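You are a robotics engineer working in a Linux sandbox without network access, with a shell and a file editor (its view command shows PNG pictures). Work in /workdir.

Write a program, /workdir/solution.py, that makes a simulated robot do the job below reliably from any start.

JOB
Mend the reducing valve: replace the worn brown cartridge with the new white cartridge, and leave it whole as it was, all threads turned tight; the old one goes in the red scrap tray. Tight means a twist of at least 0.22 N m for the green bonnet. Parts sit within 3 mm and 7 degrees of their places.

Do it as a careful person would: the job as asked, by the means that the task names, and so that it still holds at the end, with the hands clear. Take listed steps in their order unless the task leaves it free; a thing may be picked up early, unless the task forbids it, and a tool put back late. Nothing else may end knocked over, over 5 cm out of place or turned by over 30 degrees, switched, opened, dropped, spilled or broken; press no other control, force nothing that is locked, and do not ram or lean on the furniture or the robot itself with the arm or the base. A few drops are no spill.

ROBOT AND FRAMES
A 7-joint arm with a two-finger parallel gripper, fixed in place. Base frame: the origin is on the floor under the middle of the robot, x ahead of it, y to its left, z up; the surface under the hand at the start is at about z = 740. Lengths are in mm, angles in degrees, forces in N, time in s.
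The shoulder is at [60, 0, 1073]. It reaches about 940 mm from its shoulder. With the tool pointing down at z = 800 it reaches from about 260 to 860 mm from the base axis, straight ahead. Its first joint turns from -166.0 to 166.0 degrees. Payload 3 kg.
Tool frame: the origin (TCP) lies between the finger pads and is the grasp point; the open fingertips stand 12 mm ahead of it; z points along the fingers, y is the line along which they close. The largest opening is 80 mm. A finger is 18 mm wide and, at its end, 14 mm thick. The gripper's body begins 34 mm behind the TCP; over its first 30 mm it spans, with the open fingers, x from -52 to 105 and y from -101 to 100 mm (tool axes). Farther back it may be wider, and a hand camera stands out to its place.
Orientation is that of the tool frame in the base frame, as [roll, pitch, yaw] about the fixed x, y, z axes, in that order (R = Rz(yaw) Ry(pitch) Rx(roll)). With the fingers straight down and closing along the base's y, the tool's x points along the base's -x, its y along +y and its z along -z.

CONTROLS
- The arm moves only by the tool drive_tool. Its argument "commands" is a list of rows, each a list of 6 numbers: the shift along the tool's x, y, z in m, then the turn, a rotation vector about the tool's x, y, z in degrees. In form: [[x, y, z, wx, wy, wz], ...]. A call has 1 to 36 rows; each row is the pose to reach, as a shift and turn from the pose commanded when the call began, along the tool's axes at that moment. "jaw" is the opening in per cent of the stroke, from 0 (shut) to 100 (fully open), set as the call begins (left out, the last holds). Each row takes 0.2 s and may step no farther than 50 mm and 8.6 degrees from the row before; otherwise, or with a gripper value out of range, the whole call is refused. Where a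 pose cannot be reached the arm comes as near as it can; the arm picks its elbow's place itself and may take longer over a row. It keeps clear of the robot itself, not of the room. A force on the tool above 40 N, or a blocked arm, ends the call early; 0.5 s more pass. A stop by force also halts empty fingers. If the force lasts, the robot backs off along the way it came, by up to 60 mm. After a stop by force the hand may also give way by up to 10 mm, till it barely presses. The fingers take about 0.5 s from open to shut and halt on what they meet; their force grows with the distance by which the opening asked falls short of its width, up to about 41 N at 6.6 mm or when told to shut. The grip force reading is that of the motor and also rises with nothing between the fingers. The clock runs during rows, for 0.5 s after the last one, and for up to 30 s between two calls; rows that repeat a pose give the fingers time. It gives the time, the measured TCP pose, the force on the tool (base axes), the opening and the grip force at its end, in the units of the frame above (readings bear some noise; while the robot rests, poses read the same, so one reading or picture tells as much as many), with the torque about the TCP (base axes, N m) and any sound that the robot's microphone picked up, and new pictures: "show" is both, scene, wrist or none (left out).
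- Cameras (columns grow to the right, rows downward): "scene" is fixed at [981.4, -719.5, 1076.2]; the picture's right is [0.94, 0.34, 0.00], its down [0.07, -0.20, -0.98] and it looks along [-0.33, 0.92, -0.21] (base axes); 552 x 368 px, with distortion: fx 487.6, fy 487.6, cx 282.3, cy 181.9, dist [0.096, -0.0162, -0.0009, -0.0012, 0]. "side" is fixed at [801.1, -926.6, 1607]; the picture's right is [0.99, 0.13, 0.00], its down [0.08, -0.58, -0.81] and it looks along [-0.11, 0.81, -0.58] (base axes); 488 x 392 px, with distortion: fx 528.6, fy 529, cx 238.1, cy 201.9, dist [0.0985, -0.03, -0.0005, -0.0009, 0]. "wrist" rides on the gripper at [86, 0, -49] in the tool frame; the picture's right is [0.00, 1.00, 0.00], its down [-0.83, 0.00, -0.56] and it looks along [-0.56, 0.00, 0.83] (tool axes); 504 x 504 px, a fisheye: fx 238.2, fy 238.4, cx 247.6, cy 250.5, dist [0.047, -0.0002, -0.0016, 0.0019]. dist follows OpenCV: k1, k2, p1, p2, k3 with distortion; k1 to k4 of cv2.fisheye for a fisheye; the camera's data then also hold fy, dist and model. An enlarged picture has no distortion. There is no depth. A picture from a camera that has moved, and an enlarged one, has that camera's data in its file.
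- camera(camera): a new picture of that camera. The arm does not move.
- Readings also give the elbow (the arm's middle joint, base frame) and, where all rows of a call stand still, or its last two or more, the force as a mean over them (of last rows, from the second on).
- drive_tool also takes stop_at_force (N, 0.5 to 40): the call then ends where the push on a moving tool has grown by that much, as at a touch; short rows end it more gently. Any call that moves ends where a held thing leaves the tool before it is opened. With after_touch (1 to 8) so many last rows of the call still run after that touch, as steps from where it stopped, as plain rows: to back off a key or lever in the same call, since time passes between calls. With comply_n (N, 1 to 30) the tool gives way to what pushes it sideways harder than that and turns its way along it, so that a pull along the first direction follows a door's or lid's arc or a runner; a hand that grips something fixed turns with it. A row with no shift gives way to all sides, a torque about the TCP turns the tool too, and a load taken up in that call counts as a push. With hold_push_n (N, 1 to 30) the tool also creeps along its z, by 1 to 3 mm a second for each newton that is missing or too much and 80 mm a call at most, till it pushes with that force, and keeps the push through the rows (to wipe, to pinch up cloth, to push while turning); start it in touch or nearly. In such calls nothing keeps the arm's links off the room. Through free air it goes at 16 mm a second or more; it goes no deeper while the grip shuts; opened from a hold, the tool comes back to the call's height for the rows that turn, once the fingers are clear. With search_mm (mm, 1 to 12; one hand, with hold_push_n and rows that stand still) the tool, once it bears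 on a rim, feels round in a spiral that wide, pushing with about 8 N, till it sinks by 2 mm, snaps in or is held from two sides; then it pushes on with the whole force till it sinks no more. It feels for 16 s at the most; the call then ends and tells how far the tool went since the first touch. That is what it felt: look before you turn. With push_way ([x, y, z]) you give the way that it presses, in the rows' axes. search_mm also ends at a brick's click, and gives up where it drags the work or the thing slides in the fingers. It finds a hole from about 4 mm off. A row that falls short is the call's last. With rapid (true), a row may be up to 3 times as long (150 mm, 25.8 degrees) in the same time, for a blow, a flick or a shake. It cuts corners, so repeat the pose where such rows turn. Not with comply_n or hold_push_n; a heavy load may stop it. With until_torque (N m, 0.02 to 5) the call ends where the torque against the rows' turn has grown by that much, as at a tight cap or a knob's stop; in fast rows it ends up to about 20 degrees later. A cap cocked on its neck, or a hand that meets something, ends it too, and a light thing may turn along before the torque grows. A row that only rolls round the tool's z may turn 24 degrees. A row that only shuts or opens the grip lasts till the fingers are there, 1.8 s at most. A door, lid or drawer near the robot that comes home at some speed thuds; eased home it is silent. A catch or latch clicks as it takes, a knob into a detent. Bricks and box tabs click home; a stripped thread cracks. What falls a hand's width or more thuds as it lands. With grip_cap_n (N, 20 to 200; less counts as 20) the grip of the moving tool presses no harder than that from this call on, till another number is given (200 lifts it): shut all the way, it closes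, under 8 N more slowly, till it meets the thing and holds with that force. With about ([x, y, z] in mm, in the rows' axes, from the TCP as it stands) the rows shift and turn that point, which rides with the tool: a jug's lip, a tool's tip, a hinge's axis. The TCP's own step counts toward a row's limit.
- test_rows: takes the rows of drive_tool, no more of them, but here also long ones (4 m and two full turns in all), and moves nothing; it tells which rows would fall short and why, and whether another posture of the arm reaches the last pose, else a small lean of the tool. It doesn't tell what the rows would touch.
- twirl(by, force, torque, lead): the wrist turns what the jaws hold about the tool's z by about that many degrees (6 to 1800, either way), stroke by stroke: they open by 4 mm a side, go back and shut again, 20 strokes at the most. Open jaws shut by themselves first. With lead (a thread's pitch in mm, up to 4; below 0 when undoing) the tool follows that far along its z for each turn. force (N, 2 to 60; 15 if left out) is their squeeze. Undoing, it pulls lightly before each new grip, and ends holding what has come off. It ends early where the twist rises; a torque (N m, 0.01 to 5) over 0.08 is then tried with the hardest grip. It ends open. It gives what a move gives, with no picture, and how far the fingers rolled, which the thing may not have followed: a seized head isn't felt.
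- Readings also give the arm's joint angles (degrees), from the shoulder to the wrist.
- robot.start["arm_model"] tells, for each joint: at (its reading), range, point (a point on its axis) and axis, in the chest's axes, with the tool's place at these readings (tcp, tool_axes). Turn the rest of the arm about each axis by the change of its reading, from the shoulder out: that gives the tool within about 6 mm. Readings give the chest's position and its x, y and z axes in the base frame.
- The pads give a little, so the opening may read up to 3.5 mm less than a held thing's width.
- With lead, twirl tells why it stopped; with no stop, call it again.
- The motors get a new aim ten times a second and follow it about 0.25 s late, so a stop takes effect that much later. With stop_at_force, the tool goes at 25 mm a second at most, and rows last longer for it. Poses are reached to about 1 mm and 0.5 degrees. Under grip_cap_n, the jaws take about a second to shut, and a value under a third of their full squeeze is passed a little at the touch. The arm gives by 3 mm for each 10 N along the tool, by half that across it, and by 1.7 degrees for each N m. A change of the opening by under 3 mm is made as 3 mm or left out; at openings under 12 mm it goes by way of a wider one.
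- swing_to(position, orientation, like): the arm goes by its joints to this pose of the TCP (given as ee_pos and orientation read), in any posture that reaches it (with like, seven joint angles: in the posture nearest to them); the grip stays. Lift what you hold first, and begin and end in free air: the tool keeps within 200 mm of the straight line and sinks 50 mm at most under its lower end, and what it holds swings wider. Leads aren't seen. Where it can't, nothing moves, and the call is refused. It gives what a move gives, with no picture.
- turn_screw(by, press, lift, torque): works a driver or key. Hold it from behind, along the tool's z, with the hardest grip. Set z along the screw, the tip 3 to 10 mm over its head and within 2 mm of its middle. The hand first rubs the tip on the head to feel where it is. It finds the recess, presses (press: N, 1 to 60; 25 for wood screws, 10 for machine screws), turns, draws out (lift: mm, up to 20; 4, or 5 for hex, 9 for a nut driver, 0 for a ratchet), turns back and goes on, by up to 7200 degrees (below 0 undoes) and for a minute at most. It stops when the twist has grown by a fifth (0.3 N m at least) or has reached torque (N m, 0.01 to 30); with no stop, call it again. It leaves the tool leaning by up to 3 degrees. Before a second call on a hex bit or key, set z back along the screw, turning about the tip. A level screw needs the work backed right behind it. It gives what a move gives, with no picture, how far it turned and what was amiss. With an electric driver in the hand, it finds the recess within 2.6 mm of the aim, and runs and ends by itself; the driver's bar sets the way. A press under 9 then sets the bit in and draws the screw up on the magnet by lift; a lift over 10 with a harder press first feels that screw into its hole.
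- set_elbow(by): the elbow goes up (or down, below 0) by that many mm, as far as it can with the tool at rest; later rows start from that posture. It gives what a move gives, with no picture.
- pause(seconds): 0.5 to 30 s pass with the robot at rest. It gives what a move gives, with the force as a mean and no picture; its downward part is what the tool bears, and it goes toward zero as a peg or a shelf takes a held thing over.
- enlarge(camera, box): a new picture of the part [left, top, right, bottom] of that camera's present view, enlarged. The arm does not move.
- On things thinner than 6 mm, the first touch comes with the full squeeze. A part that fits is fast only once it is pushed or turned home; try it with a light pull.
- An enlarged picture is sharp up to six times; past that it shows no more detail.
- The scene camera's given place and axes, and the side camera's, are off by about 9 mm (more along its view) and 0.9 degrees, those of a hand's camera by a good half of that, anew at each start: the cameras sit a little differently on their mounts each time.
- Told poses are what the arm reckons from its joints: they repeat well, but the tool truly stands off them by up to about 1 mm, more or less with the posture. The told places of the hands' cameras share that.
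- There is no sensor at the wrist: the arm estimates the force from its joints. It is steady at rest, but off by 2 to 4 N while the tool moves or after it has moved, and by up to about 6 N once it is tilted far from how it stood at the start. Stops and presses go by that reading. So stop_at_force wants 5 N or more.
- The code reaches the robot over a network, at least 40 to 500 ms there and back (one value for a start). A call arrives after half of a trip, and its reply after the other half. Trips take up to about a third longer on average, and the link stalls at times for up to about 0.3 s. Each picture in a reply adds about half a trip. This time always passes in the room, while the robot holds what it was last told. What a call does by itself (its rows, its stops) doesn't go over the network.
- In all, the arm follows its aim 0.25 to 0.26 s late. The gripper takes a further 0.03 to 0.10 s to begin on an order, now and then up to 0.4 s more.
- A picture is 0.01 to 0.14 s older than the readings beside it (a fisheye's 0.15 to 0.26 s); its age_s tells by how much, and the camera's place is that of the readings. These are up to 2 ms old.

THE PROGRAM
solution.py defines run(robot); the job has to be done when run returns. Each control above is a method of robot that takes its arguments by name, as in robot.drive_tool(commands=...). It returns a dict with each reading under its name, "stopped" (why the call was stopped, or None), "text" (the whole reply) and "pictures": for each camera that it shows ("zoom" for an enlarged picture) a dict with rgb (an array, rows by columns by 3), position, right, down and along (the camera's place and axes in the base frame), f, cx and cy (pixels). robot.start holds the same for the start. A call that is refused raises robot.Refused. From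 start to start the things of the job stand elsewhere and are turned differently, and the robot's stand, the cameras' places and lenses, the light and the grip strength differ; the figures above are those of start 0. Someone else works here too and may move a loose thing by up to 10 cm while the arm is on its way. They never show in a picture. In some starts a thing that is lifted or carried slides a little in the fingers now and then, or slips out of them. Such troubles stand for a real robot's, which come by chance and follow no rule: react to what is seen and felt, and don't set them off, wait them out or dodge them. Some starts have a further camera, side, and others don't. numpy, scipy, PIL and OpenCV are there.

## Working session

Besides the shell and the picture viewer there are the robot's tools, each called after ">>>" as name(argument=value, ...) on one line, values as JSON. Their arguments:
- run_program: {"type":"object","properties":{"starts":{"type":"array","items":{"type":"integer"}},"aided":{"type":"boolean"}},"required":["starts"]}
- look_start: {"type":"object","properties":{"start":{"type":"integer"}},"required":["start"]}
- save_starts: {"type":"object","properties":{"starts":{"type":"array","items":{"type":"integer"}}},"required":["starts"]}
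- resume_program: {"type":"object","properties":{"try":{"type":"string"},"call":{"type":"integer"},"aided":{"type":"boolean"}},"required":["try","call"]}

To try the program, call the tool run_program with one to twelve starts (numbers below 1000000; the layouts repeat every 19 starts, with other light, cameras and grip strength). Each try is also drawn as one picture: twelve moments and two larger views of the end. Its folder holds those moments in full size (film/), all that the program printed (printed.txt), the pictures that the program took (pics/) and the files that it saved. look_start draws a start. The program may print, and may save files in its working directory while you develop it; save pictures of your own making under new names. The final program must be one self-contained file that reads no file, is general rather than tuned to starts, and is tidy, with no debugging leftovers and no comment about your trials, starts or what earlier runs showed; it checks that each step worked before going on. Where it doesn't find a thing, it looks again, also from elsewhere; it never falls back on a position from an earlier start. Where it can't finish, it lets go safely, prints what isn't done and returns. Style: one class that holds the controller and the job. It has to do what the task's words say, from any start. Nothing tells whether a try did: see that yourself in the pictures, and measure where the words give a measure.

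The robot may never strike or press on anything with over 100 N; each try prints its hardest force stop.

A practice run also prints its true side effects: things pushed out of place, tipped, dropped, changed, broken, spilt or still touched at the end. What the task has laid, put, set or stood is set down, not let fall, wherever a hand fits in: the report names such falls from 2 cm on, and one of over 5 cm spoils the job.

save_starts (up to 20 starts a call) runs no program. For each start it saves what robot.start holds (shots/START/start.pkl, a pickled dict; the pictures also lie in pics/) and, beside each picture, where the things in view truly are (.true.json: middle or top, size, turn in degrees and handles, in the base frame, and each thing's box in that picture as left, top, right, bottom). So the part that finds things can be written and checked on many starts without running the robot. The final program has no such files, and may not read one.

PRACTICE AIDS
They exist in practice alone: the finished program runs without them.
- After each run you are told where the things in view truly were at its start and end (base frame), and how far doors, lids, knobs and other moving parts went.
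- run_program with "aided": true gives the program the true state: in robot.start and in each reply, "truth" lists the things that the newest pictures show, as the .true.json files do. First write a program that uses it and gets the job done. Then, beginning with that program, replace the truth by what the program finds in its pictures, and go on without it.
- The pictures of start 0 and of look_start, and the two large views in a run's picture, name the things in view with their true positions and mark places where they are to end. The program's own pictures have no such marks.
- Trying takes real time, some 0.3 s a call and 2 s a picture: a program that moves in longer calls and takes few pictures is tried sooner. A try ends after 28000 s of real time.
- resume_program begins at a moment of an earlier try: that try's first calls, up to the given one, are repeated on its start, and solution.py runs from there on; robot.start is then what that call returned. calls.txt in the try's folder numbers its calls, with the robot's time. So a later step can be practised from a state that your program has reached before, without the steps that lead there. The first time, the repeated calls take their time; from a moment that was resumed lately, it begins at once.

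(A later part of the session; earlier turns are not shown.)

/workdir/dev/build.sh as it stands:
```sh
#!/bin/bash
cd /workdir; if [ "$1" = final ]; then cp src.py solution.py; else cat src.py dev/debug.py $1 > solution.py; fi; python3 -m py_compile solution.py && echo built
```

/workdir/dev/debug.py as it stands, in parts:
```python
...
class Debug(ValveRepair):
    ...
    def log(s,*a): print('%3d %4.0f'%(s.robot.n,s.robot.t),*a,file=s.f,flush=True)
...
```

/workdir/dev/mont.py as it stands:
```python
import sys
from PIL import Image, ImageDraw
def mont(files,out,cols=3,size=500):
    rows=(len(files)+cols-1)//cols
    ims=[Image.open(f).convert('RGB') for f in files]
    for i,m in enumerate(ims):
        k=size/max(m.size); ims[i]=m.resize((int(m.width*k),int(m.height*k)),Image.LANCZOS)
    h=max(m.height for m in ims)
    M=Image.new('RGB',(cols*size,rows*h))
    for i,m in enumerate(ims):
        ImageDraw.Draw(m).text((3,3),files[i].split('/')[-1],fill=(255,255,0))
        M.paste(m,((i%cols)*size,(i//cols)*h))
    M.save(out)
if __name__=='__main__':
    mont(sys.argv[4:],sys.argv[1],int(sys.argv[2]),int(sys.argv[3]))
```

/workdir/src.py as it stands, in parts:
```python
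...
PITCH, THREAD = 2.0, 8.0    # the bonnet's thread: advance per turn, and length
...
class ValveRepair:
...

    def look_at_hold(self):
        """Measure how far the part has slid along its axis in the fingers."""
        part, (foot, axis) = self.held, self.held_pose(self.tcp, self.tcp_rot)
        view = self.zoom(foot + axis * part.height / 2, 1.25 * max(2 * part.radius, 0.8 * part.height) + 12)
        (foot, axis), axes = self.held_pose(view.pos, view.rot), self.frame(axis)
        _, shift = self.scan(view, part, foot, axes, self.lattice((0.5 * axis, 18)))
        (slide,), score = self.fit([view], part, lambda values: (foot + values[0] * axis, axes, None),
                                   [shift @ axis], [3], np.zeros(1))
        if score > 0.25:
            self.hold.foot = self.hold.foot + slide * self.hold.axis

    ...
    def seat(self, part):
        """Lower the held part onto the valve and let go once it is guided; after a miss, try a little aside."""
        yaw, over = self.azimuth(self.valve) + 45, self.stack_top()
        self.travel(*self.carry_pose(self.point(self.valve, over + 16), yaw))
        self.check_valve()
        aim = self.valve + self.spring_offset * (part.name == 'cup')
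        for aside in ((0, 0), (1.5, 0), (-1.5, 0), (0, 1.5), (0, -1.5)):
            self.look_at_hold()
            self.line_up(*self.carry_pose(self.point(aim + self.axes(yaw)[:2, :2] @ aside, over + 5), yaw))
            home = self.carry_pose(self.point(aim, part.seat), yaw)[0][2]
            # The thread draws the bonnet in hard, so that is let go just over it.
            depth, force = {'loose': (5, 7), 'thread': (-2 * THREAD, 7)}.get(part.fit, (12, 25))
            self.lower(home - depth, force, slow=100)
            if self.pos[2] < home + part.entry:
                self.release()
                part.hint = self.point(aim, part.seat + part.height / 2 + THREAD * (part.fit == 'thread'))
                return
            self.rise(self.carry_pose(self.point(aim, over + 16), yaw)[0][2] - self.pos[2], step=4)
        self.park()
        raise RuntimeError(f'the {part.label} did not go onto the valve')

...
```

```bash
cd /workdir; grep -n -E "SEAT new" runs/038_start92/log.txt; awk '/SEAT new/{f=1} /PRESS new/{f=0} f' runs/038_start92/log.txt | sed -E "s/ q \[.*//; s/ +/ /g" | cut -c1-200; echo; awk '/SEAT spring/{f=1} /PICK cup/{f=0} f' runs/038_start94/log.txt | sed -E "s/ q \[.*//; s/ +/ /g" | cut -c1-200; echo; head -24 runs/038_start91/log.txt | sed -E "s/ +/ /g" | cut -c1-200
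```

```text
108:178  368 SEAT new
119:197  410 SEAT new
178 368 SEAT new
180 373 locate body 1 [665.6 210.1 748.7] shift [-1.3 -0.3 0. ] score 0.50 true [667. 210. 749.] tilt 0 ERR [-1.4 0.1 -0.3]
181 373 hold new [ 0.2 -0. 47.6] -> [ 0.2 -0. 47.9] score 0.74 gap 13.0 true [668. 212. 842.] tilt 1 ERR [-1.1 0.7 -0.2]
184 380 drive {'stop_at_force': 25} 29 [667.8, 210.8, 868.4] [-179.8, 0.1, -116.0] F [-3.9, -0.7, 1.0] M [-0.18, -0.04, 0.24] gap 13.1 28.8 in row 17: the force on the tool changed by as much as was a
185 381 FIND new
185 381 EXAMINE new [666.8 210.4 828.7]
191 391 pose new at [666.8 210.4 828.7] -> [666.2 210.6 823. ] slope 1 head 31 score 0.74 true [668. 210. 823.] tilt 1 ERR [-1.5 0.7 -0.2] cpu 6.0
191 391 PICK new
191 391 take new [666.7 210.9 871. ] rating 11.9 room 12.0 yaw 64 lean 0 w 13.1 open 33 sq 1 pr 1
195 405 grip new True 13.0 29.1 F [-0.7, 0.4, 1.3] off [0. 0. 0.5]
195 405 holds [ 0.5 0. 48.5] [-0. -0. -1.] lean 1 True
197 410 SEAT new
199 411 locate body 1 [665.4 209.9 748.7] shift [-1.4 -0.5 0. ] score 0.50 true [667. 210. 749.] tilt 0 ERR [-1.6 -0.1 -0.3]
200 411 hold new [ 0.5 0. 48.5] -> [ 0.5 0. 49.3] score 0.64 gap 13.0 true [668. 210. 842.] tilt 1 ERR [-1.3 1.6 -0.1]
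204 422 FIND new
204 422 EXAMINE new [666.8 210.4 828.7]
210 432 pose new at [666.8 210.4 828.7] -> [666.4 210. 803.2] slope 2 head 62 score 0.70 true [668. 210. 803.] tilt 2 ERR [-1.3 0.7 -0.2] cpu 0.5
210 432 SECURE new

215 441 SEAT spring
216 442 drive {} 15 [662.1, 93.0, 900.3] [-179.9, -0.2, -126.4] F [0.9, -0.4, -0.4] M [0.04, 0.02, 0.15] gap 0.0 22.0 in row 7: the held thing left the tool; the commanded pose is now t []
216 442 LET_GO
218 445 !! in seat RuntimeError the spring slipped
218 445 FIND spring
218 445 EXAMINE spring [662.1 93. 766.2]
224 455 pose spring at [662.1 93. 766.2] -> [676.2 76.4 757.7] slope 85 head -35 score 0.58 true [690. 68. 744.] tilt 90 ERR [ 0.6 -1.6 1.5] cpu 9.2
224 455 PICK spring
226 470 locate spring 1 [706.3 56.5 761. ] shift [ 1.3 0. -0. ] score 0.60 true [690. 68. 744.] tilt 90 ERR [ 1.9 -1.6 1.5]
226 470 take spring [682.5 72.9 759. ] rating -6.5 room 3.9 yaw -35 lean 0 w 23.4 open 31 sq 1 pr 1
230 481 grip spring True 22.2 28.0 F [-0.8, -1.1, 5.4] off [ 0.6 -0.1 1.6]
230 481 holds [-28.4 -0. -0.4] [ 1. -0. 0.1] lean -95 False
231 483 PARK
231 483 SET_DOWN [675. 62.5 748.7] 50.8 -5.5
233 490 drive {'stop_at_force': 7.0} 22 [668.7, 54.2, 762.9] [-179.9, -5.4, -129.1] F [-0.4, -1.3, 1.9] M [0.21, 0.17, 0.11] gap 22.2 27.9 in row 12: the force on the tool changed by as much as was as
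235 493 FIND spring
235 493 EXAMINE spring [675. 62.5 760.9]
241 502 pose spring at [675. 62.5 760.9] -> [661.8 46.8 759.9] slope 90 head 51 score 0.55 true [674. 60. 744.] tilt 90 ERR [-1.3 0.5 3.7] cpu 9.1
241 502 PICK spring
243 516 locate spring 1 [685.2 75.7 760.2] shift [ 1.5 1.5 -0. ] score 0.78 true [674. 60. 744.] tilt 90 ERR [0.2 2. 3.7]
243 516 take spring [667.1 53. 764. ] rating 5.3 room 12.0 yaw 51 lean 28 w 23.4 open 43 sq 1 pr 1
247 527 grip spring True 22.6 28.1 F [0.9, -1.4, 2.1] off [ 0.3 -0.5 0.3]
247 527 holds [-23.9 0. 17.4] [ 0.9 -0. -0.5] lean -62 False
248 529 PARK
248 529 SET_DOWN [675. 62.5 748.7] -54.2 -60.3
250 544 drive {'stop_at_force': 7.0} 22 [677.9, 59.2, 776.0] [-179.7, -60.5, 125.5] F [0.2, 1.4, 5.0] M [-0.57, 0.16, 0.46] gap 22.6 28.5 in row 14: the force on the tool changed by as much as was ask
254 549 locate spring 1 [676. 61.6 748.7] shift [ 1. -0.9 0. ] score 0.85 true [676. 62. 749.] tilt 180 ERR [ 0. -0.4 -0.3]
254 549 PICK spring
256 555 locate spring 1 [675.4 62.6 748.7] shift [-0.6 1. -0. ] score 0.74 true [676. 62. 749.] tilt 180 ERR [-0.6 0.6 -0.3]
256 555 take spring [675.4 62.6 777.7] rating 12.0 room 12.0 yaw 51 lean 0 w 23.4 open 43 sq 1 pr 1
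260 561 grip spring True 24.6 28.7 F [0.3, 0.6, 1.0] off [0.5 0.6 0.2]
260 561 holds [ 0.7 -0. 29.2] [ 0. 0. -1.] lean 0 True
261 563 SEAT spring
263 567 locate body 1 [657.5 261.6 748.7] shift [-0.5 -0. 0. ] score 0.54 true [658. 261. 749.] tilt 0 ERR [-0.5 0.6 -0.3]
264 567 hold spring [ 0.7 -0. 29.2] -> [ 0.7 -0. 38.2] score 0.35 gap 21.8 true [656. 255. 850.] tilt 146 ERR [ 2.7 7.8 11.3]
266 572 drive {'stop_at_force': 7} 21 [659.1, 262.4, 884.8] [-180.0, 0.1, -111.4] F [0.0, -1.1, 1.3] M [-0.06, 0.03, 0.28] gap 21.8 28.2 in row 12: the force on the tool changed by as much as was aske
268 574 hold spring [ 0.7 -0. 38.2] -> [ 0.7 -0. 49.6] score 0.29 gap 21.8 true [653. 249. 865.] tilt 120 ERR [ 5.7 13.3 -5.9]
270 580 drive {'stop_at_force': 7} 21 [658.8, 263.2, 885.2] [-180.0, 0.1, -111.4] F [0.8, -0.7, 2.4] M [-0.08, 0.45, 0.03] gap 21.8 28.0 in row 19: the force on the tool changed by as much as was aske
271 581 FIND spring
271 581 EXAMINE spring [658. 261.6 852.2]
277 591 pose spring at [658. 261.6 852.2] -> [656.2 257.6 839.8] slope 13 head -95 score 0.16 true [659. 39. 744.] tilt 90 (old) ERR [ -3.2 214.7 93.2] cpu 9.2
277 591 MEASURE_VALVE
277 591 locate body 3 [657.7 261.7 748.8] shift [-0.3 0.1 0.1] score 0.67 true [658. 261. 749.] tilt 0 ERR [-0.3 0.7 -0.2]
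277 591 SURVEY
284 614 sightings spring [652.5 35. 769.3] [665. 265. 824.3] [717.5 247.5 769.3] [687.5 322.5 769.3] true [659. 39. 744.] tilt 90
284 614 EXAMINE spring [652.5 35. 769.3]
290 628 pose spring at [652.5 35. 769.3] -> [654.4 56.9 760.1] slope 90 head -76 score 0.50 true [659. 39. 744.] tilt 90 ERR [-0.3 0.9 3.9] cpu 9.2
290 628 PICK spring
292 641 locate spring 1 [653.8 58.9 760.1] shift [-0.6 1.9 0. ] score 0.64 true [659. 39. 744.] tilt 90 ERR [-0.9 2.8 3.9]
292 641 take spring [660.9 30.7 764.2] rating 4.8 room 12.0 yaw 104 lean 28 w 23.4 open 43 sq 1 pr 1
296 651 grip spring True 22.6 27.9 F [-0.4, -0.1, 2.4] off [0.2 0.4 0.2]
296 651 holds [-23.3 0. 17.3] [ 0.9 -0. -0.5] lean -62 False
297 653 PARK
297 653 SET_DOWN [675. 62.5 748.7] -54.2 -59.8
299 669 drive {'stop_at_force': 7.0} 22 [677.3, 58.9, 775.8] [179.8, -59.8, 125.9] F [0.0, 1.8, 4.9] M [-0.37, 0.05, 0.09] gap 22.6 27.5 in row 14: the force on the tool changed by as much as was aske
303 674 locate spring 1 [675.4 61. 748.7] shift [ 0.4 -1.5 -0. ] score 0.85 true [676. 62. 749.] tilt 0 ERR [-0.6 -1. -0.3]
303 674 PICK spring
305 680 locate spring 1 [675.3 62. 748.7] shift [-0.2 1. -0. ] score 0.74 true [676. 62. 749.] tilt 0 ERR [-0.7 0. -0.3]
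305 680 take spring [675.3 62. 777.7] rating 12.0 room 12.0 yaw 51 lean 0 w 23.4 open 43 sq 1 pr 1
309 686 grip spring True 24.6 27.5 F [-0.1, -1.3, 0.6] off [-0.5 0.3 -0.6]
309 686 holds [-0.1 -0. 28.4] [ 0. 0. -1.] lean 0 True
310 688 SEAT spring
312 692 locate body 1 [657.6 261.9 748.7] shift [-0.1 0.1 0. ] score 0.61 true [658. 261. 749.] tilt 0 ERR [-0.4 0.9 -0.3]
313 692 hold spring [-0.1 -0. 28.4] -> [-0.1 0. 27.3] score 0.62 gap 24.6 true [657. 262. 871.] tilt 0 ERR [1.1 0.5 0.9]
315 698 drive {'stop_at_force': 7} 21 [657.7, 261.8, 862.9] [-179.9, 0.0, -111.3] F [-0.1, -1.7, 0.5] M [0.03, 0.16, 0.24] gap 24.6 27.9 in row 19: the force on the tool changed by as much as was aske
316 699 FIND spring
316 699 EXAMINE spring [657.7 261.7 852.2]
322 709 pose spring at [657.7 261.7 852.2] -> [656.8 262.2 834.5] slope 2 head 0 score 0.78 true [658. 262. 835.] tilt 0 ERR [-0.6 0.2 -0.9] cpu 0.6
322 709 MEASURE_VALVE
322 709 locate body 3 [657.7 261.6 748.6] shift [ 0. -0.2 -0.1] score 0.59 true [658. 261. 749.] tilt 0 ERR [-0.3 0.6 -0.4]
322 709 SECURE spring

 15 31 mount [ 0.9 3.2 -0.4 0.2 0.1 -0.2] True score 0.67 true [633. 269. 749.] tilt 0 ERR [-0.4 -0.3 0. ]
 17 40 drive {'stop_at_force': 7.0} 16 [632.4, 268.7, 934.6] [179.9, 0.1, -109.6] F [-1.7, 0.4, 1.2] M [-0.02, -0.24, -0.11] gap 0.0 34.5 in row 12: the force on the tool changed by as much as was ask
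 18 42 calibrated True floor 748.6
 18 42 FIND new
 18 42 sightings new [712.5 30. 779.8] [535. 547.5 779.8] [472.5 605. 779.8] [735. 357.5 779.8] true [717. 26. 749.] tilt 0
 18 42 EXAMINE new [712.5 30. 779.8]
 24 60 pose new at [712.5 30. 779.8] -> [714.9 75.2 783.5] slope 167 head -92 score 0.23 true [713. 75. 749.] tilt 0 ERR [ 1.7 -5.5 -17.5] cpu 6.6
 24 60 EXAMINE new [535. 547.5 779.8]
 30 82 pose new at [535. 547.5 779.8] -> [527.9 530.2 776. ] slope 78 head 40 score 0.21 true [713. 75. 749.] tilt 0 ERR [-165.5 471.4 10.1] cpu 6.9
 30 82 EXAMINE new [632.6 268.7 828.6]
 36 102 pose new at [632.6 268.7 828.6] -> [632.6 268.7 828.6] slope 0 head 0 score 0.00 true [713. 75. 749.] tilt 0 ERR [-80.4 193.7 79.6] cpu 6.7
 36 102 EXAMINE new [472.5 605. 779.8]
 42 123 pose new at [472.5 605. 779.8] -> [472.2 582.8 754.9] slope 80 head 46 score 0.19 true [713. 75. 749.] tilt 0 ERR [-223.2 526.3 -11.9] cpu 7.3
 42 123 EXAMINE new [735. 357.5 779.8]
 48 145 pose new at [735. 357.5 779.8] -> [733.4 395.8 787.9] slope 117 head -133 score 0.22 true [713. 75. 749.] tilt 0 ERR [ 4.5 304. 6.8] cpu 7.1
 48 145 SURVEY
 55 168 sightings new [710. 75. 779.8] [550. 535. 779.8] [475. 605. 779.8] [735. 357.5 779.8] true [713. 75. 749.] tilt 0
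 55 168 EXAMINE new [710. 75. 779.8]
 61 187 pose new at [710. 75. 779.8] -> [713.5 74.6 748.6] slope 0 head -106 score 0.74 true [713. 75. 749.] tilt 0 ERR [ 0.5 -0.4 -0.4] cpu 0.5
 61 187 PULL_OFF knob
 63 195 locate body 1 [632.6 268.6 748.6] shift [-0. -0.1 -0. ] score 0.72 true [633. 269. 749.] tilt 0 ERR [-0.4 -0.4 -0.4]
 63 195 PICK knob
 63 195 take knob [632.6 268.7 916.1] rating 12.0 room 12.0 yaw 70 lean 0 w 33.0 open 53 sq 1 pr 1
 68 205 grip knob True 33.0 44.8 F [-1.0, 0.6, 1.5] off [-0. 0.4 0.1] q [4.4, 26.8, 22.6, 107.8, -13.9, 48.1, -36.2]
```

```bash
cd /workdir; python3 - <<'EOF'
import glob,re,collections,numpy as np
S=collections.defaultdict(list)
for f in sorted(glob.glob('runs/02[89]_*/log.txt')+glob.glob('runs/03[012368]_*/log.txt')):
    g={}
    for l in open(f):
        m=re.search(r' grip (\w+) True ([\d.]+)',l)
        if m: g[m[1]]=float(m[2])
        m=re.search(r' hold (\w+) \[(.*?)\] -> \[(.*?)\] score ([\d.]+) gap ([\d.]+) true .*? tilt (\d+)( \(old\))? ERR \[(.*?)\]',l)
        if m:
            t=int(m[6]); t=min(t,180-t); a=np.array(m[2].split(),float); b=np.array(m[3].split(),float); e=np.array(m[8].split(),float)
            S[m[1]].append((float(m[4]),t,float(m[5])-g.get(m[1],0),b[2]-a[2]))
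            if t>3 or abs(e).max()>2.5 or abs(b[2]-a[2])>3.5: print(f[5:16],m[1],'score',m[4],'tilt',t,'dgap %.1f'%(float(m[5])-g.get(m[1],0)),'slide %.1f'%(b[2]-a[2]),'err',e,m[7] or '')
for k,v in S.items():
    v=np.array(v); print(k,len(v),'score pct',np.percentile(v[:,0],[0,3,10,50,90]).round(2),'dgap',np.percentile(v[:,2],[0,3,50,97,100]).round(1))
EOF
```

```text
028_start29 spring score 0.50 tilt 1 dgap 0.0 slide 2.2 err [ 1.9  5.1 -0.9] 
028_start29 spring score 0.51 tilt 0 dgap 0.0 slide 0.0 err [ 2.1  4.9 -1.7] 
028_start30 spring score 0.48 tilt 0 dgap 0.0 slide 1.8 err [ 1.6  3.3 -2.2] 
028_start33 spring score 0.53 tilt 0 dgap -0.1 slide 0.9 err [ 2.6  1.6 -2.2] 
028_start35 spring score 0.37 tilt 1 dgap 0.0 slide 1.0 err [ 1.8  2.7 -0.9] 
029_start37 spring score 0.41 tilt 1 dgap 0.0 slide -0.3 err [ 1.7  2.7 -0.5] 
029_start37 spring score 0.42 tilt 1 dgap 0.0 slide -0.4 err [1.8 3.6 0.3] 
029_start40 spring score 0.50 tilt 1 dgap 0.0 slide -0.2 err [2.3 2.6 0.6] 
029_start48 spring score 0.41 tilt 0 dgap 0.0 slide 4.0 err [-1.  -0.4 -4.2] 
030_start51 new score 0.53 tilt 1 dgap 0.0 slide 1.8 err [ 0.4  3.3 -0.6] 
030_start57 slip score 0.43 tilt 0 dgap -0.5 slide 4.1 err [-1.5 -0.8  0.3] 
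032_start61 spring score 0.61 tilt 0 dgap 0.0 slide 0.2 err [ 1.2  2.6 -0. ] 
032_start61 knob score 0.38 tilt 0 dgap 0.0 slide 0.8 err [ 1.   2.6 -0.6] 
032_start67 new score 0.49 tilt 0 dgap -0.2 slide 4.9 err [1.7 0.  0.1] 
036_start76 bonnet score 0.28 tilt 0 dgap 0.0 slide -3.1 err [-0.7 -0.7  3.5] 
036_start78 new score 0.68 tilt 1 dgap -0.1 slide 4.5 err [ 1.  -0.9  1.3] 
036_start82 cup score 0.30 tilt 3 dgap 0.0 slide -0.5 err [-1.3 -1.9  2.9] 
036_start82 cup score 0.29 tilt 10 dgap 0.0 slide 0.1 err [-1.3 -1.9  4.6] 
036_start82 cup score 0.29 tilt 5 dgap 0.0 slide -0.8 err [-1.1 -1.8  4.2] 
036_start82 cup score 0.26 tilt 5 dgap 0.0 slide 0.9 err [-1.5 -1.6  3.1] 
038_start94 spring score 0.35 tilt 34 dgap -2.8 slide 9.0 err [ 2.7  7.8 11.3] 
038_start94 spring score 0.29 tilt 60 dgap -2.8 slide 11.4 err [ 5.7 13.3 -5.9] 
new 89 score pct [0.29 0.36 0.39 0.54 0.71] dgap [-0.3 -0.1  0.   0.   0.4]
slip 69 score pct [0.31 0.35 0.38 0.52 0.66] dgap [-0.5 -0.2  0.   0.   0. ]
spring 81 score pct [0.29 0.37 0.4  0.61 0.7 ] dgap [-2.8 -0.2  0.   0.   0. ]
cup 78 score pct [0.26 0.29 0.33 0.5  0.72] dgap [0. 0. 0. 0. 0.]
bonnet 65 score pct [0.18 0.23 0.24 0.32 0.54] dgap [-1.3  0.   0.   0.2  0.4]
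scale 65 score pct [0.34 0.37 0.41 0.54 0.68] dgap [-0.7 -0.   0.   0.   0. ]
knob 73 score pct [0.31 0.32 0.37 0.57 0.72] dgap [-0.3 -0.2  0.   0.   0. ]
```

```bash
cd /workdir; grep -h " hold bonnet" runs/03[68]_*/log.txt | sed -E 's/ +/ /g' | cut -c1-150; ls runs/036_start76/*hold_bonnet*; python3 dev/mont.py /tmp/m.png 3 420 $(ls runs/036_start7[5678]/*hold_bonnet*.jpg runs/038_start8[67]/*hold_bonnet*.jpg)
```

```text
258 559 hold bonnet [-0.2 0. 73.9] -> [-0.2 0. 74.1] score 0.31 gap 42.8 true [658. 261. 901.] tilt 0 ERR [-0. 1.5 -0.5]
270 542 hold bonnet [ 0.1 0. 74.1] -> [ 0.1 0. 71. ] score 0.28 gap 42.4 true [764. 156. 901.] tilt 0 ERR [-0.7 -0.7 3.5]
255 558 hold bonnet [-0.1 0. 73.7] -> [-0.1 0. 73.9] score 0.27 gap 43.2 true [754. 218. 901.] tilt 0 ERR [ 1.3 0.9 -0.5]
267 524 hold bonnet [-0. 0. 74.1] -> [-0. 0. 72.9] score 0.45 gap 42.7 true [657. 166. 900.] tilt 1 ERR [ 1. -0.8 2.1]
254 502 hold bonnet [ 0.2 0. 74.3] -> [ 0.2 0. 73.7] score 0.42 gap 43.0 true [584. 192. 901.] tilt 0 ERR [0.3 1. 0.5]
284 541 hold bonnet [ 0.2 0. 74. ] -> [ 0.2 0. 74. ] score 0.25 gap 43.3 true [526. 251. 901.] tilt 0 ERR [1.2 2.1 0.3]
267 573 hold bonnet [ 0.5 -0. 74.2] -> [ 0.5 0. 73. ] score 0.48 gap 42.9 true [734. 242. 901.] tilt 1 ERR [-1.1 1.3 0.6]
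416 839 hold bonnet [-0.1 -0. 74.2] -> [-0.1 0. 73.1] score 0.27 gap 42.8 true [645. 432. 901.] tilt 0 ERR [-0.8 -0.2 1.6]
268 548 hold bonnet [-0.4 -0. 74.4] -> [-0.4 0. 74. ] score 0.47 gap 43.5 true [712. 198. 900.] tilt 0 ERR [-1.7 0.9 1.6]
323 640 hold bonnet [ 0.2 0. 73.7] -> [ 0.2 0. 72.7] score 0.40 gap 42.6 true [645. 223. 900.] tilt 1 ERR [-0.8 -0.6 1.4]
264 522 hold bonnet [ 0.2 -0. 74.4] -> [ 0.2 0. 74.1] score 0.52 gap 43.5 true [566. 171. 901.] tilt 0 ERR [1.1 0.9 0.9]
276 598 hold bonnet [-0.8 0. 73.8] -> [-0.8 0. 73.5] score 0.54 gap 42.8 true [681. 154. 901.] tilt 0 ERR [ 0.1 1. -0.2]
263 536 hold bonnet [-0.3 0. 73.8] -> [-0.3 0. 72.7] score 0.30 gap 42.8 true [645. 432. 901.] tilt 0 ERR [-1.5 -1.3 1.4]
269 536 hold bonnet [ 0.6 0. 74. ] -> [ 0.6 0. 72.3] score 0.27 gap 42.6 true [646. 223. 901.] tilt 0 ERR [-1. -1.4 1.8]
261 620 hold bonnet [ 0.5 0. 74. ] -> [ 0.5 0. 74.1] score 0.54 gap 42.9 true [669. 295. 901.] tilt 0 ERR [-1.2 0.9 -0. ]
269 556 hold bonnet [-0.7 0. 74.1] -> [-0.7 0. 72.5] score 0.27 gap 42.7 true [713. 182. 902.] tilt 0 ERR [-0.8 -1.1 1.9]
298 618 hold bonnet [-0. -0. 74.1] -> [-0. 0. 73.9] score 0.36 gap 43.2 true [704. 194. 901.] tilt 0 ERR [ 0.5 -0.3 0.5]
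303 637 hold bonnet [ 0.5 0. 74.6] -> [ 0.5 0. 74.6] score 0.23 gap 42.9 true [710. 205. 901.] tilt 0 ERR [1.1 1.1 0.2]
283 613 hold bonnet [ 0. 0. 74.1] -> [ 0. 0. 73.4] score 0.49 gap 43.3 true [630. 142. 901.] tilt 1 ERR [-1.3 0.2 1.1]
300 766 hold bonnet [-0.3 0. 73.8] -> [-0.3 0. 72.9] score 0.43 gap 43.0 true [634. 268. 900.] tilt 1 ERR [ 0.1 -0.1 0.8]
291 585 hold bonnet [-0.3 0. 73.8] -> [-0.3 0. 73.8] score 0.56 gap 43.3 true [668. 211. 901.] tilt 0 ERR [-1.5 1.1 -0.6]
280 683 hold bonnet [-0.7 -0. 74. ] -> [-0.7 0. 73. ] score 0.28 gap 42.6 true [683. 153. 901.] tilt 0 ERR [-0.6 -0.7 1. ]
353 764 hold bonnet [-0.2 0. 74.2] -> [-0.2 0. 74.2] score 0.25 gap 42.5 true [658. 261. 901.] tilt 0 ERR [ 1.1 1.3 -0.8]
runs/036_start76/f270_hold_bonnet.jpg
```

View /tmp/m.png

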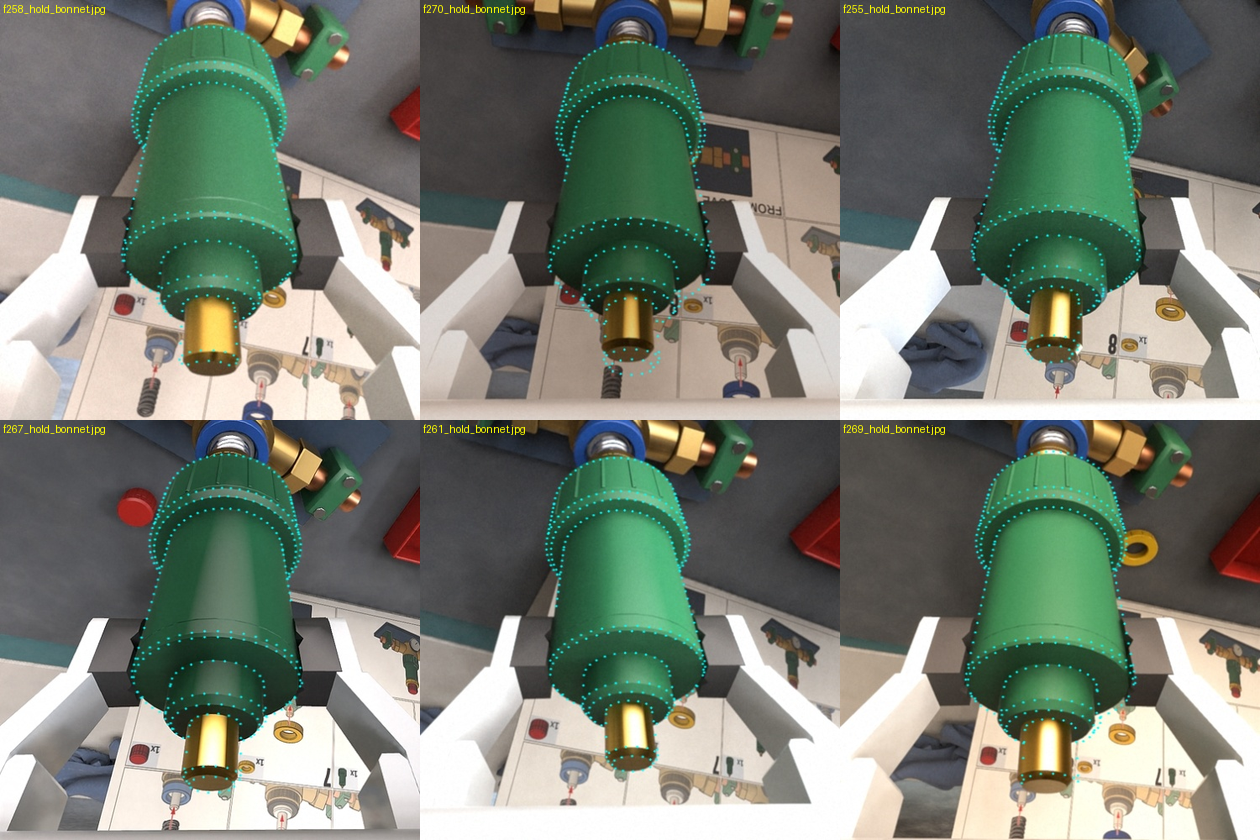

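```bash
cd /workdir; python3 - <<'EOF'
s=open('src.py').read()
def rep(a,b):
    global s
    assert s.count(a)==1,(a,s.count(a)); s=s.replace(a,b)
rep('''    def look_at_hold(self):
        """Measure how far the part has slid along its axis in the fingers."""
''','''    def look_at_hold(self, pushed):
        """Measure how far the part has slid along its axis in the fingers; only a push can have moved it up."""
''')
rep('''        if score > 0.25:
            self.hold.foot''','''        if score > 0.25 and (slide < 0 or pushed):
            self.hold.foot''')
rep('''        for aside in ((0, 0), (1.5, 0), (-1.5, 0), (0, 1.5), (0, -1.5)):
            self.look_at_hold()
''','''        # The thread and the snap draw their parts in hard, so those are let go just short of them.
        depth, force = {'loose': (5, 7), 'push': (12, 25), 'thread': (-2 * THREAD, 7), 'snap': (-3, 25)}[part.fit]
        for aside in ((0, 0), (1.5, 0), (-1.5, 0), (0, 1.5), (0, -1.5)):
            if abs(self.reading['finger_gap'] - self.opening) > 2:  # it has turned in the fingers
                self.hold.proper = False
                break
            self.look_at_hold(pushed=any(aside))
''')
rep('''            # The thread draws the bonnet in hard, so that is let go just over it.
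            depth, force = {'loose': (5, 7), 'thread': (-2 * THREAD, 7)}.get(part.fit, (12, 25))
''','')
open('src.py','w').write(s)
EOF
awk 'length>120' src.py; grep -n -A28 "def seat" src.py; dev/build.sh
```

```text
1146:    def seat(self, part):
1147-        """Lower the held part onto the valve and let go once it is guided; after a miss, try a little aside."""
1148-        yaw, over = self.azimuth(self.valve) + 45, self.stack_top()
1149-        self.travel(*self.carry_pose(self.point(self.valve, over + 16), yaw))
1150-        self.check_valve()
1151-        aim = self.valve + self.spring_offset * (part.name == 'cup')
1152-        # The thread and the snap draw their parts in hard, so those are let go just short of them.
1153-        depth, force = {'loose': (5, 7), 'push': (12, 25), 'thread': (-2 * THREAD, 7), 'snap': (-3, 25)}[part.fit]
1154-        for aside in ((0, 0), (1.5, 0), (-1.5, 0), (0, 1.5), (0, -1.5)):
1155-            if abs(self.reading['finger_gap'] - self.opening) > 2:  # it has turned in the fingers
1156-                self.hold.proper = False
1157-                break
1158-            self.look_at_hold(pushed=any(aside))
1159-            self.line_up(*self.carry_pose(self.point(aim + self.axes(yaw)[:2, :2] @ aside, over + 5), yaw))
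1160-            home = self.carry_pose(self.point(aim, part.seat), yaw)[0][2]
1161-            self.lower(home - depth, force, slow=100)
1162-            if self.pos[2] < home + part.entry:
1163-                self.release()
1164-                part.hint = self.point(aim, part.seat + part.height / 2 + THREAD * (part.fit == 'thread'))
1165-                return
1166-            self.rise(self.carry_pose(self.point(aim, over + 16), yaw)[0][2] - self.pos[2], step=4)
1167-        self.park()
1168-        raise RuntimeError(f'the {part.label} did not go onto the valve')
1169-
1170-    def press(self, part):
1171-        """Push a part home with the fingertips, the cartridge crosswise on its flange; tell whether it is down."""
1172-        face, opening, cross = (FLANGE, 35, 90) if part.fit == 'push' else (part.height, 0, 0)
1173-        home, over = self.point(self.valve, part.seat + face + FINGERTIP), part.foot[2] - self.floor - part.seat
1174-        for force, turn in ((28, 0), (34, cross), (39, 0)):
built
```

```bash
cd /workdir; sed -i "s/'snap': (-3, 25)}/'snap': (-3, 20)}/; s/            if self.pos\[2\] < home + part.entry:/            if self.tcp[2] < home + part.entry:/" src.py; grep -n "part.entry" src.py; dev/build.sh
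```

```text
939:                and -2.5 < over < (2.5 if part.fit == 'loose' else part.entry))
1162:            if self.tcp[2] < home + part.entry:
built
```

>>> run_program(starts=[95,96,97,98,99,100,101,102,103,104,105,106], aided=true)

```text
start 95: the program ran to its end; ended at 833 s after 371 calls; force stops 0; side effects: none; picture: runs/039_start95/film.png
truly, at the start (base frame, mm): reducing valve body middle [762.0, 157.0, 788.0], turned -39.0 degrees; white cartridge middle [910.0, -138.0, 775.0], turned -7.0 degrees; yellow scale ring middle [762.0, 157.0, 898.0], turned -39.0 degrees; green bonnet middle [762.0, 157.0, 864.0], turned -39.0 degrees; red setting knob middle [762.0, 157.0, 913.0], turned -39.0 degrees; red scrap tray top [547.0, 301.0, 753.0], turned -45.0 degrees
truly, at the end (base frame, mm): reducing valve body middle [762.0, 157.0, 788.0], turned -39.0 degrees; white cartridge middle [763.0, 157.0, 829.0], turned 61.0 degrees; yellow scale ring middle [761.0, 156.0, 898.0], turned -54.0 degrees; green bonnet middle [762.0, 157.0, 864.0], turned -103.0 degrees; red setting knob middle [762.0, 157.0, 913.0], turned -24.0 degrees; worn brown cartridge middle [548.0, 304.0, 779.0], turned -20.0 degrees; red scrap tray top [548.0, 301.0, 753.0], turned -45.0 degrees; grey kitting board middle [806.0, 179.0, 744.0], turned -45.0 degrees; leaflet middle [776.0, 432.0, 882.0], turned -45.0 degrees; red scrap tray middle [548.0, 301.0, 764.0], turned -45.0 degrees
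Done: the new cartridge is in, the valve is whole and tight, and the worn one is in the tray.

start 96: the program ran to its end; ended at 985 s after 437 calls; force stops 0; side effects: none; picture: runs/039_start96/film.png
truly, at the start (base frame, mm): reducing valve body middle [755.0, 218.0, 788.0], turned -78.0 degrees; white cartridge middle [812.0, 2.0, 775.0], turned -155.0 degrees; yellow scale ring middle [755.0, 218.0, 898.0], turned -78.0 degrees; green bonnet middle [755.0, 218.0, 864.0], turned -78.0 degrees; red setting knob middle [755.0, 218.0, 913.0], turned -78.0 degrees; red scrap tray top [553.0, 427.0, 753.0], turned -45.0 degrees
truly, at the end (base frame, mm): reducing valve body middle [755.0, 218.0, 788.0], turned -78.0 degrees; white cartridge middle [756.0, 218.0, 829.0], turned -135.0 degrees; yellow scale ring middle [755.0, 218.0, 898.0], turned -165.0 degrees; green bonnet middle [755.0, 218.0, 864.0], turned -147.0 degrees; red setting knob middle [755.0, 218.0, 913.0], turned -79.0 degrees; worn brown cartridge middle [553.0, 430.0, 779.0], turned -50.0 degrees; red scrap tray top [553.0, 427.0, 753.0], turned -45.0 degrees; grey kitting board middle [811.0, 302.0, 744.0], turned -45.0 degrees; leaflet middle [782.0, 556.0, 882.0], turned -45.0 degrees; red scrap tray middle [553.0, 427.0, 764.0], turned -45.0 degrees
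Setback: the spring slipped.
Setback: the spring slipped.
Done: the new cartridge is in, the valve is whole and tight, and the worn one is in the tray.

start 97: the program ran to its end; ended at 1023 s after 448 calls; force stops 0; side effects: none; picture: runs/039_start97/film.png
truly, at the start (base frame, mm): reducing valve body middle [657.0, 166.0, 788.0], turned -63.0 degrees; white cartridge middle [900.0, -25.0, 775.0], turned -78.0 degrees; yellow scale ring middle [657.0, 166.0, 898.0], turned -63.0 degrees; green bonnet middle [657.0, 166.0, 864.0], turned -63.0 degrees; red setting knob middle [657.0, 166.0, 913.0], turned -63.0 degrees; red scrap tray top [505.0, 376.0, 753.0], turned -47.0 degrees; red scrap tray middle [505.0, 376.0, 764.0], turned -47.0 degrees
truly, at the end (base frame, mm): reducing valve body middle [657.0, 166.0, 788.0], turned -63.0 degrees; white cartridge middle [658.0, 166.0, 829.0], turned 20.0 degrees; yellow scale ring middle [658.0, 166.0, 898.0], turned -63.0 degrees; green bonnet middle [657.0, 166.0, 864.0], turned -121.0 degrees; red setting knob middle [657.0, 166.0, 913.0], turned -63.0 degrees; worn brown cartridge middle [506.0, 378.0, 779.0], turned -45.0 degrees; red scrap tray top [505.0, 376.0, 753.0], turned -47.0 degrees; grey kitting board middle [759.0, 244.0, 744.0], turned -47.0 degrees; red scrap tray middle [505.0, 376.0, 764.0], turned -47.0 degrees; leaflet middle [738.0, 499.0, 882.0], turned -47.0 degrees
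Setback: the new cartridge slipped.
Setback: the new cartridge slipped.
Done: the new cartridge is in, the valve is whole and tight, and the worn one is in the tray.

start 98: the program ran to its end; ended at 722 s after 359 calls; force stops 0; side effects: none; picture: runs/039_start98/film.png
truly, at the start (base frame, mm): reducing valve body middle [585.0, 192.0, 788.0], turned -32.0 degrees; white cartridge middle [730.0, -27.0, 775.0], turned -2.0 degrees; yellow scale ring middle [585.0, 192.0, 898.0], turned -32.0 degrees; green bonnet middle [585.0, 192.0, 864.0], turned -32.0 degrees; red setting knob middle [585.0, 192.0, 913.0], turned -32.0 degrees; red scrap tray top [440.0, 388.0, 753.0], turned -47.0 degrees
truly, at the end (base frame, mm): reducing valve body middle [585.0, 192.0, 788.0], turned -32.0 degrees; white cartridge middle [586.0, 192.0, 829.0], turned 20.0 degrees; yellow scale ring middle [584.0, 192.0, 898.0], turned -47.0 degrees; green bonnet middle [585.0, 192.0, 864.0], turned -98.0 degrees; red setting knob middle [585.0, 192.0, 913.0], turned -40.0 degrees; worn brown cartridge middle [441.0, 389.0, 779.0], turned -10.0 degrees; red scrap tray top [440.0, 388.0, 753.0], turned -47.0 degrees; grey kitting board middle [694.0, 255.0, 744.0], turned -47.0 degrees; red scrap tray middle [440.0, 388.0, 764.0], turned -47.0 degrees; leaflet middle [673.0, 510.0, 882.0], turned -47.0 degrees
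Done: the new cartridge is in, the valve is whole and tight, and the worn one is in the tray.

start 99: the program ran to its end; ended at 779 s after 357 calls; force stops 0; side effects: none; picture: runs/039_start99/film.png
truly, at the start (base frame, mm): reducing valve body middle [526.0, 252.0, 788.0], turned -57.0 degrees; white cartridge middle [733.0, 40.0, 775.0], turned 176.0 degrees; yellow scale ring middle [526.0, 252.0, 898.0], turned -57.0 degrees; green bonnet middle [526.0, 252.0, 864.0], turned -57.0 degrees; red setting knob middle [526.0, 252.0, 913.0], turned -57.0 degrees; red scrap tray top [390.0, 468.0, 753.0], turned -46.0 degrees; red scrap tray middle [390.0, 468.0, 764.0], turned -46.0 degrees
truly, at the end (base frame, mm): reducing valve body middle [526.0, 252.0, 788.0], turned -57.0 degrees; white cartridge middle [526.0, 252.0, 829.0], turned -156.0 degrees; yellow scale ring middle [526.0, 252.0, 898.0], turned -57.0 degrees; green bonnet middle [526.0, 252.0, 864.0], turned -130.0 degrees; red setting knob middle [526.0, 252.0, 913.0], turned 63.0 degrees; worn brown cartridge middle [390.0, 469.0, 779.0], turned -31.0 degrees; red scrap tray top [390.0, 468.0, 753.0], turned -46.0 degrees; grey kitting board middle [646.0, 340.0, 744.0], turned -46.0 degrees; red scrap tray middle [390.0, 468.0, 764.0], turned -46.0 degrees; leaflet middle [621.0, 594.0, 882.0], turned -46.0 degrees
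Done: the new cartridge is in, the valve is whole and tight, and the worn one is in the tray.

start 100: the program ran to its end; ended at 752 s after 381 calls; force stops 0; side effects: none; picture: runs/039_start100/film.png
truly, at the start (base frame, mm): reducing valve body middle [734.0, 242.0, 788.0], turned -52.0 degrees; white cartridge middle [915.0, 83.0, 775.0], turned -20.0 degrees; yellow scale ring middle [734.0, 242.0, 898.0], turned -52.0 degrees; green bonnet middle [734.0, 242.0, 864.0], turned -52.0 degrees; red setting knob middle [734.0, 242.0, 913.0], turned -52.0 degrees; red scrap tray top [585.0, 426.0, 753.0], turned -46.0 degrees; red scrap tray middle [585.0, 426.0, 764.0], turned -46.0 degrees
truly, at the end (base frame, mm): reducing valve body middle [734.0, 242.0, 788.0], turned -52.0 degrees; white cartridge middle [735.0, 242.0, 829.0], turned 23.0 degrees; yellow scale ring middle [734.0, 242.0, 898.0], turned -142.0 degrees; green bonnet middle [734.0, 242.0, 864.0], turned -120.0 degrees; red setting knob middle [734.0, 242.0, 913.0], turned -52.0 degrees; worn brown cartridge middle [584.0, 426.0, 779.0], turned -32.0 degrees; red scrap tray top [585.0, 426.0, 753.0], turned -46.0 degrees; grey kitting board middle [840.0, 295.0, 744.0], turned -46.0 degrees; red scrap tray middle [585.0, 426.0, 764.0], turned -46.0 degrees; leaflet middle [817.0, 550.0, 882.0], turned -46.0 degrees
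Done: the new cartridge is in, the valve is whole and tight, and the worn one is in the tray.

start 101: the program ran to its end; ended at 778 s after 361 calls; force stops 0; side effects: none; picture: runs/039_start101/film.png
truly, at the start (base frame, mm): reducing valve body middle [644.0, 431.0, 788.0], turned -31.0 degrees; white cartridge middle [742.0, 253.0, 775.0], turned 8.0 degrees; yellow scale ring middle [644.0, 431.0, 898.0], turned -31.0 degrees; green bonnet middle [644.0, 431.0, 864.0], turned -31.0 degrees; red setting knob middle [644.0, 431.0, 913.0], turned -31.0 degrees; red scrap tray top [447.0, 537.0, 753.0], turned -42.0 degrees
truly, at the end (base frame, mm): reducing valve body middle [644.0, 431.0, 788.0], turned -31.0 degrees; white cartridge middle [645.0, 432.0, 829.0], turned 24.0 degrees; yellow scale ring middle [645.0, 432.0, 898.0], turned 0.0 degrees; green bonnet middle [644.0, 431.0, 864.0], turned -103.0 degrees; red setting knob middle [644.0, 431.0, 913.0], turned -47.0 degrees; worn brown cartridge middle [448.0, 537.0, 779.0], turned -10.0 degrees; red scrap tray top [447.0, 537.0, 753.0], turned -42.0 degrees; grey kitting board middle [710.0, 425.0, 744.0], turned -42.0 degrees; leaflet middle [670.0, 677.0, 882.0], turned -42.0 degrees; red scrap tray middle [447.0, 537.0, 764.0], turned -42.0 degrees
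Setback: the worn cartridge found no level ground.
Done: the new cartridge is in, the valve is whole and tight, and the worn one is in the tray.

start 102: the program ran to its end; ended at 813 s after 370 calls; force stops 1, the hardest at 40 N; side effects: none; picture: runs/039_start102/film.png
truly, at the start (base frame, mm): reducing valve body middle [712.0, 197.0, 788.0], turned -43.0 degrees; white cartridge middle [857.0, 54.0, 775.0], turned 141.0 degrees; yellow scale ring middle [712.0, 197.0, 898.0], turned -43.0 degrees; green bonnet middle [712.0, 197.0, 864.0], turned -43.0 degrees; red setting knob middle [712.0, 197.0, 913.0], turned -43.0 degrees; red scrap tray top [549.0, 344.0, 753.0], turned -42.0 degrees; red scrap tray middle [549.0, 344.0, 764.0], turned -42.0 degrees
truly, at the end (base frame, mm): reducing valve body middle [712.0, 197.0, 788.0], turned -43.0 degrees; white cartridge middle [713.0, 198.0, 829.0], turned 137.0 degrees; yellow scale ring middle [712.0, 197.0, 898.0], turned -29.0 degrees; green bonnet middle [712.0, 197.0, 864.0], turned -118.0 degrees; red setting knob middle [712.0, 197.0, 913.0], turned -43.0 degrees; worn brown cartridge middle [550.0, 346.0, 779.0], turned -25.0 degrees; red scrap tray top [549.0, 344.0, 753.0], turned -42.0 degrees; grey kitting board middle [813.0, 234.0, 744.0], turned -42.0 degrees; leaflet middle [770.0, 486.0, 882.0], turned -42.0 degrees; red scrap tray middle [549.0, 344.0, 764.0], turned -42.0 degrees
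Done: the new cartridge is in, the valve is whole and tight, and the worn one is in the tray.

start 103: the program ran to its end; ended at 852 s after 369 calls; force stops 0; side effects: none; picture: runs/039_start103/film.png
truly, at the start (base frame, mm): reducing valve body middle [644.0, 222.0, 788.0], turned -52.0 degrees; white cartridge middle [741.0, 330.0, 775.0], turned -82.0 degrees; yellow scale ring middle [644.0, 222.0, 898.0], turned -52.0 degrees; green bonnet middle [644.0, 222.0, 864.0], turned -52.0 degrees; red setting knob middle [644.0, 222.0, 913.0], turned -52.0 degrees; red scrap tray top [514.0, 448.0, 753.0], turned -47.0 degrees; red scrap tray middle [514.0, 448.0, 764.0], turned -47.0 degrees
truly, at the end (base frame, mm): reducing valve body middle [644.0, 222.0, 788.0], turned -52.0 degrees; white cartridge middle [645.0, 222.0, 829.0], turned -90.0 degrees; yellow scale ring middle [645.0, 222.0, 898.0], turned -112.0 degrees; green bonnet middle [644.0, 222.0, 864.0], turned -114.0 degrees; red setting knob middle [644.0, 222.0, 913.0], turned -53.0 degrees; worn brown cartridge middle [514.0, 450.0, 779.0], turned -28.0 degrees; red scrap tray top [514.0, 448.0, 753.0], turned -47.0 degrees; grey kitting board middle [767.0, 315.0, 744.0], turned -47.0 degrees; red scrap tray middle [514.0, 448.0, 764.0], turned -47.0 degrees; leaflet middle [747.0, 569.0, 882.0], turned -47.0 degrees
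Done: the new cartridge is in, the valve is whole and tight, and the worn one is in the tray.

start 104: the program ran to its end; ended at 762 s after 393 calls; force stops 0; side effects: none; picture: runs/039_start104/film.png
truly, at the start (base frame, mm): reducing valve body middle [565.0, 172.0, 788.0], turned -43.0 degrees; white cartridge middle [779.0, 56.0, 775.0], turned -141.0 degrees; yellow scale ring middle [565.0, 172.0, 898.0], turned -43.0 degrees; green bonnet middle [565.0, 172.0, 864.0], turned -43.0 degrees; red setting knob middle [565.0, 172.0, 913.0], turned -43.0 degrees; red scrap tray top [435.0, 411.0, 753.0], turned -48.0 degrees; red scrap tray middle [435.0, 411.0, 764.0], turned -48.0 degrees; leaflet middle [670.0, 530.0, 882.0], turned -48.0 degrees
truly, at the end (base frame, mm): reducing valve body middle [565.0, 172.0, 788.0], turned -43.0 degrees; white cartridge middle [566.0, 172.0, 829.0], turned -128.0 degrees; yellow scale ring middle [565.0, 173.0, 898.0], turned -28.0 degrees; green bonnet middle [565.0, 172.0, 864.0], turned -114.0 degrees; red setting knob middle [565.0, 172.0, 913.0], turned -118.0 degrees; worn brown cartridge middle [436.0, 412.0, 779.0], turned -14.0 degrees; red scrap tray top [435.0, 411.0, 753.0], turned -48.0 degrees; grey kitting board middle [687.0, 275.0, 744.0], turned -48.0 degrees; red scrap tray middle [435.0, 411.0, 764.0], turned -48.0 degrees; leaflet middle [670.0, 530.0, 882.0], turned -48.0 degrees
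Done: the new cartridge is in, the valve is whole and tight, and the worn one is in the tray.

start 105: the program ran to its end; ended at 781 s after 398 calls; force stops 0; side effects: none; picture: runs/039_start105/film.png
truly, at the start (base frame, mm): reducing valve body middle [669.0, 294.0, 788.0], turned -36.0 degrees; white cartridge middle [785.0, 55.0, 775.0], turned 0.0 degrees; yellow scale ring middle [669.0, 294.0, 898.0], turned -36.0 degrees; green bonnet middle [669.0, 294.0, 864.0], turned -36.0 degrees; red setting knob middle [669.0, 294.0, 913.0], turned -36.0 degrees; red scrap tray top [443.0, 500.0, 753.0], turned -45.0 degrees; red scrap tray middle [443.0, 500.0, 764.0], turned -45.0 degrees
truly, at the end (base frame, mm): reducing valve body middle [669.0, 294.0, 788.0], turned -36.0 degrees; white cartridge middle [670.0, 294.0, 829.0], turned 23.0 degrees; yellow scale ring middle [669.0, 294.0, 898.0], turned -51.0 degrees; green bonnet middle [669.0, 294.0, 864.0], turned -99.0 degrees; red setting knob middle [669.0, 294.0, 913.0], turned -20.0 degrees; worn brown cartridge middle [444.0, 502.0, 779.0], turned -7.0 degrees; red scrap tray top [443.0, 500.0, 753.0], turned -45.0 degrees; grey kitting board middle [702.0, 377.0, 744.0], turned -45.0 degrees; leaflet middle [671.0, 631.0, 882.0], turned -45.0 degrees; red scrap tray middle [443.0, 500.0, 764.0], turned -45.0 degrees
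Setback: the slip ring is not at its place.
Done: the new cartridge is in, the valve is whole and tight, and the worn one is in the tray.

start 106: the program ran to its end; ended at 763 s after 379 calls; force stops 0; side effects: none; picture: runs/039_start106/film.png
truly, at the start (base frame, mm): reducing valve body middle [712.0, 182.0, 788.0], turned -54.0 degrees; white cartridge middle [788.0, 286.0, 775.0], turned -149.0 degrees; yellow scale ring middle [712.0, 182.0, 898.0], turned -54.0 degrees; green bonnet middle [712.0, 182.0, 864.0], turned -54.0 degrees; red setting knob middle [712.0, 182.0, 913.0], turned -54.0 degrees; red scrap tray top [561.0, 439.0, 753.0], turned -47.0 degrees
truly, at the end (base frame, mm): reducing valve body middle [712.0, 182.0, 788.0], turned -54.0 degrees; white cartridge middle [713.0, 182.0, 829.0], turned -157.0 degrees; yellow scale ring middle [713.0, 183.0, 898.0], turned -130.0 degrees; green bonnet middle [712.0, 182.0, 864.0], turned -121.0 degrees; red setting knob middle [712.0, 182.0, 913.0], turned -54.0 degrees; worn brown cartridge middle [561.0, 439.0, 779.0], turned -28.0 degrees; red scrap tray top [561.0, 439.0, 753.0], turned -47.0 degrees; grey kitting board middle [815.0, 307.0, 744.0], turned -47.0 degrees; red scrap tray middle [561.0, 439.0, 764.0], turned -47.0 degrees; leaflet middle [794.0, 562.0, 882.0], turned -47.0 degrees
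Done: the new cartridge is in, the valve is whole and tight, and the worn one is in the tray.
```

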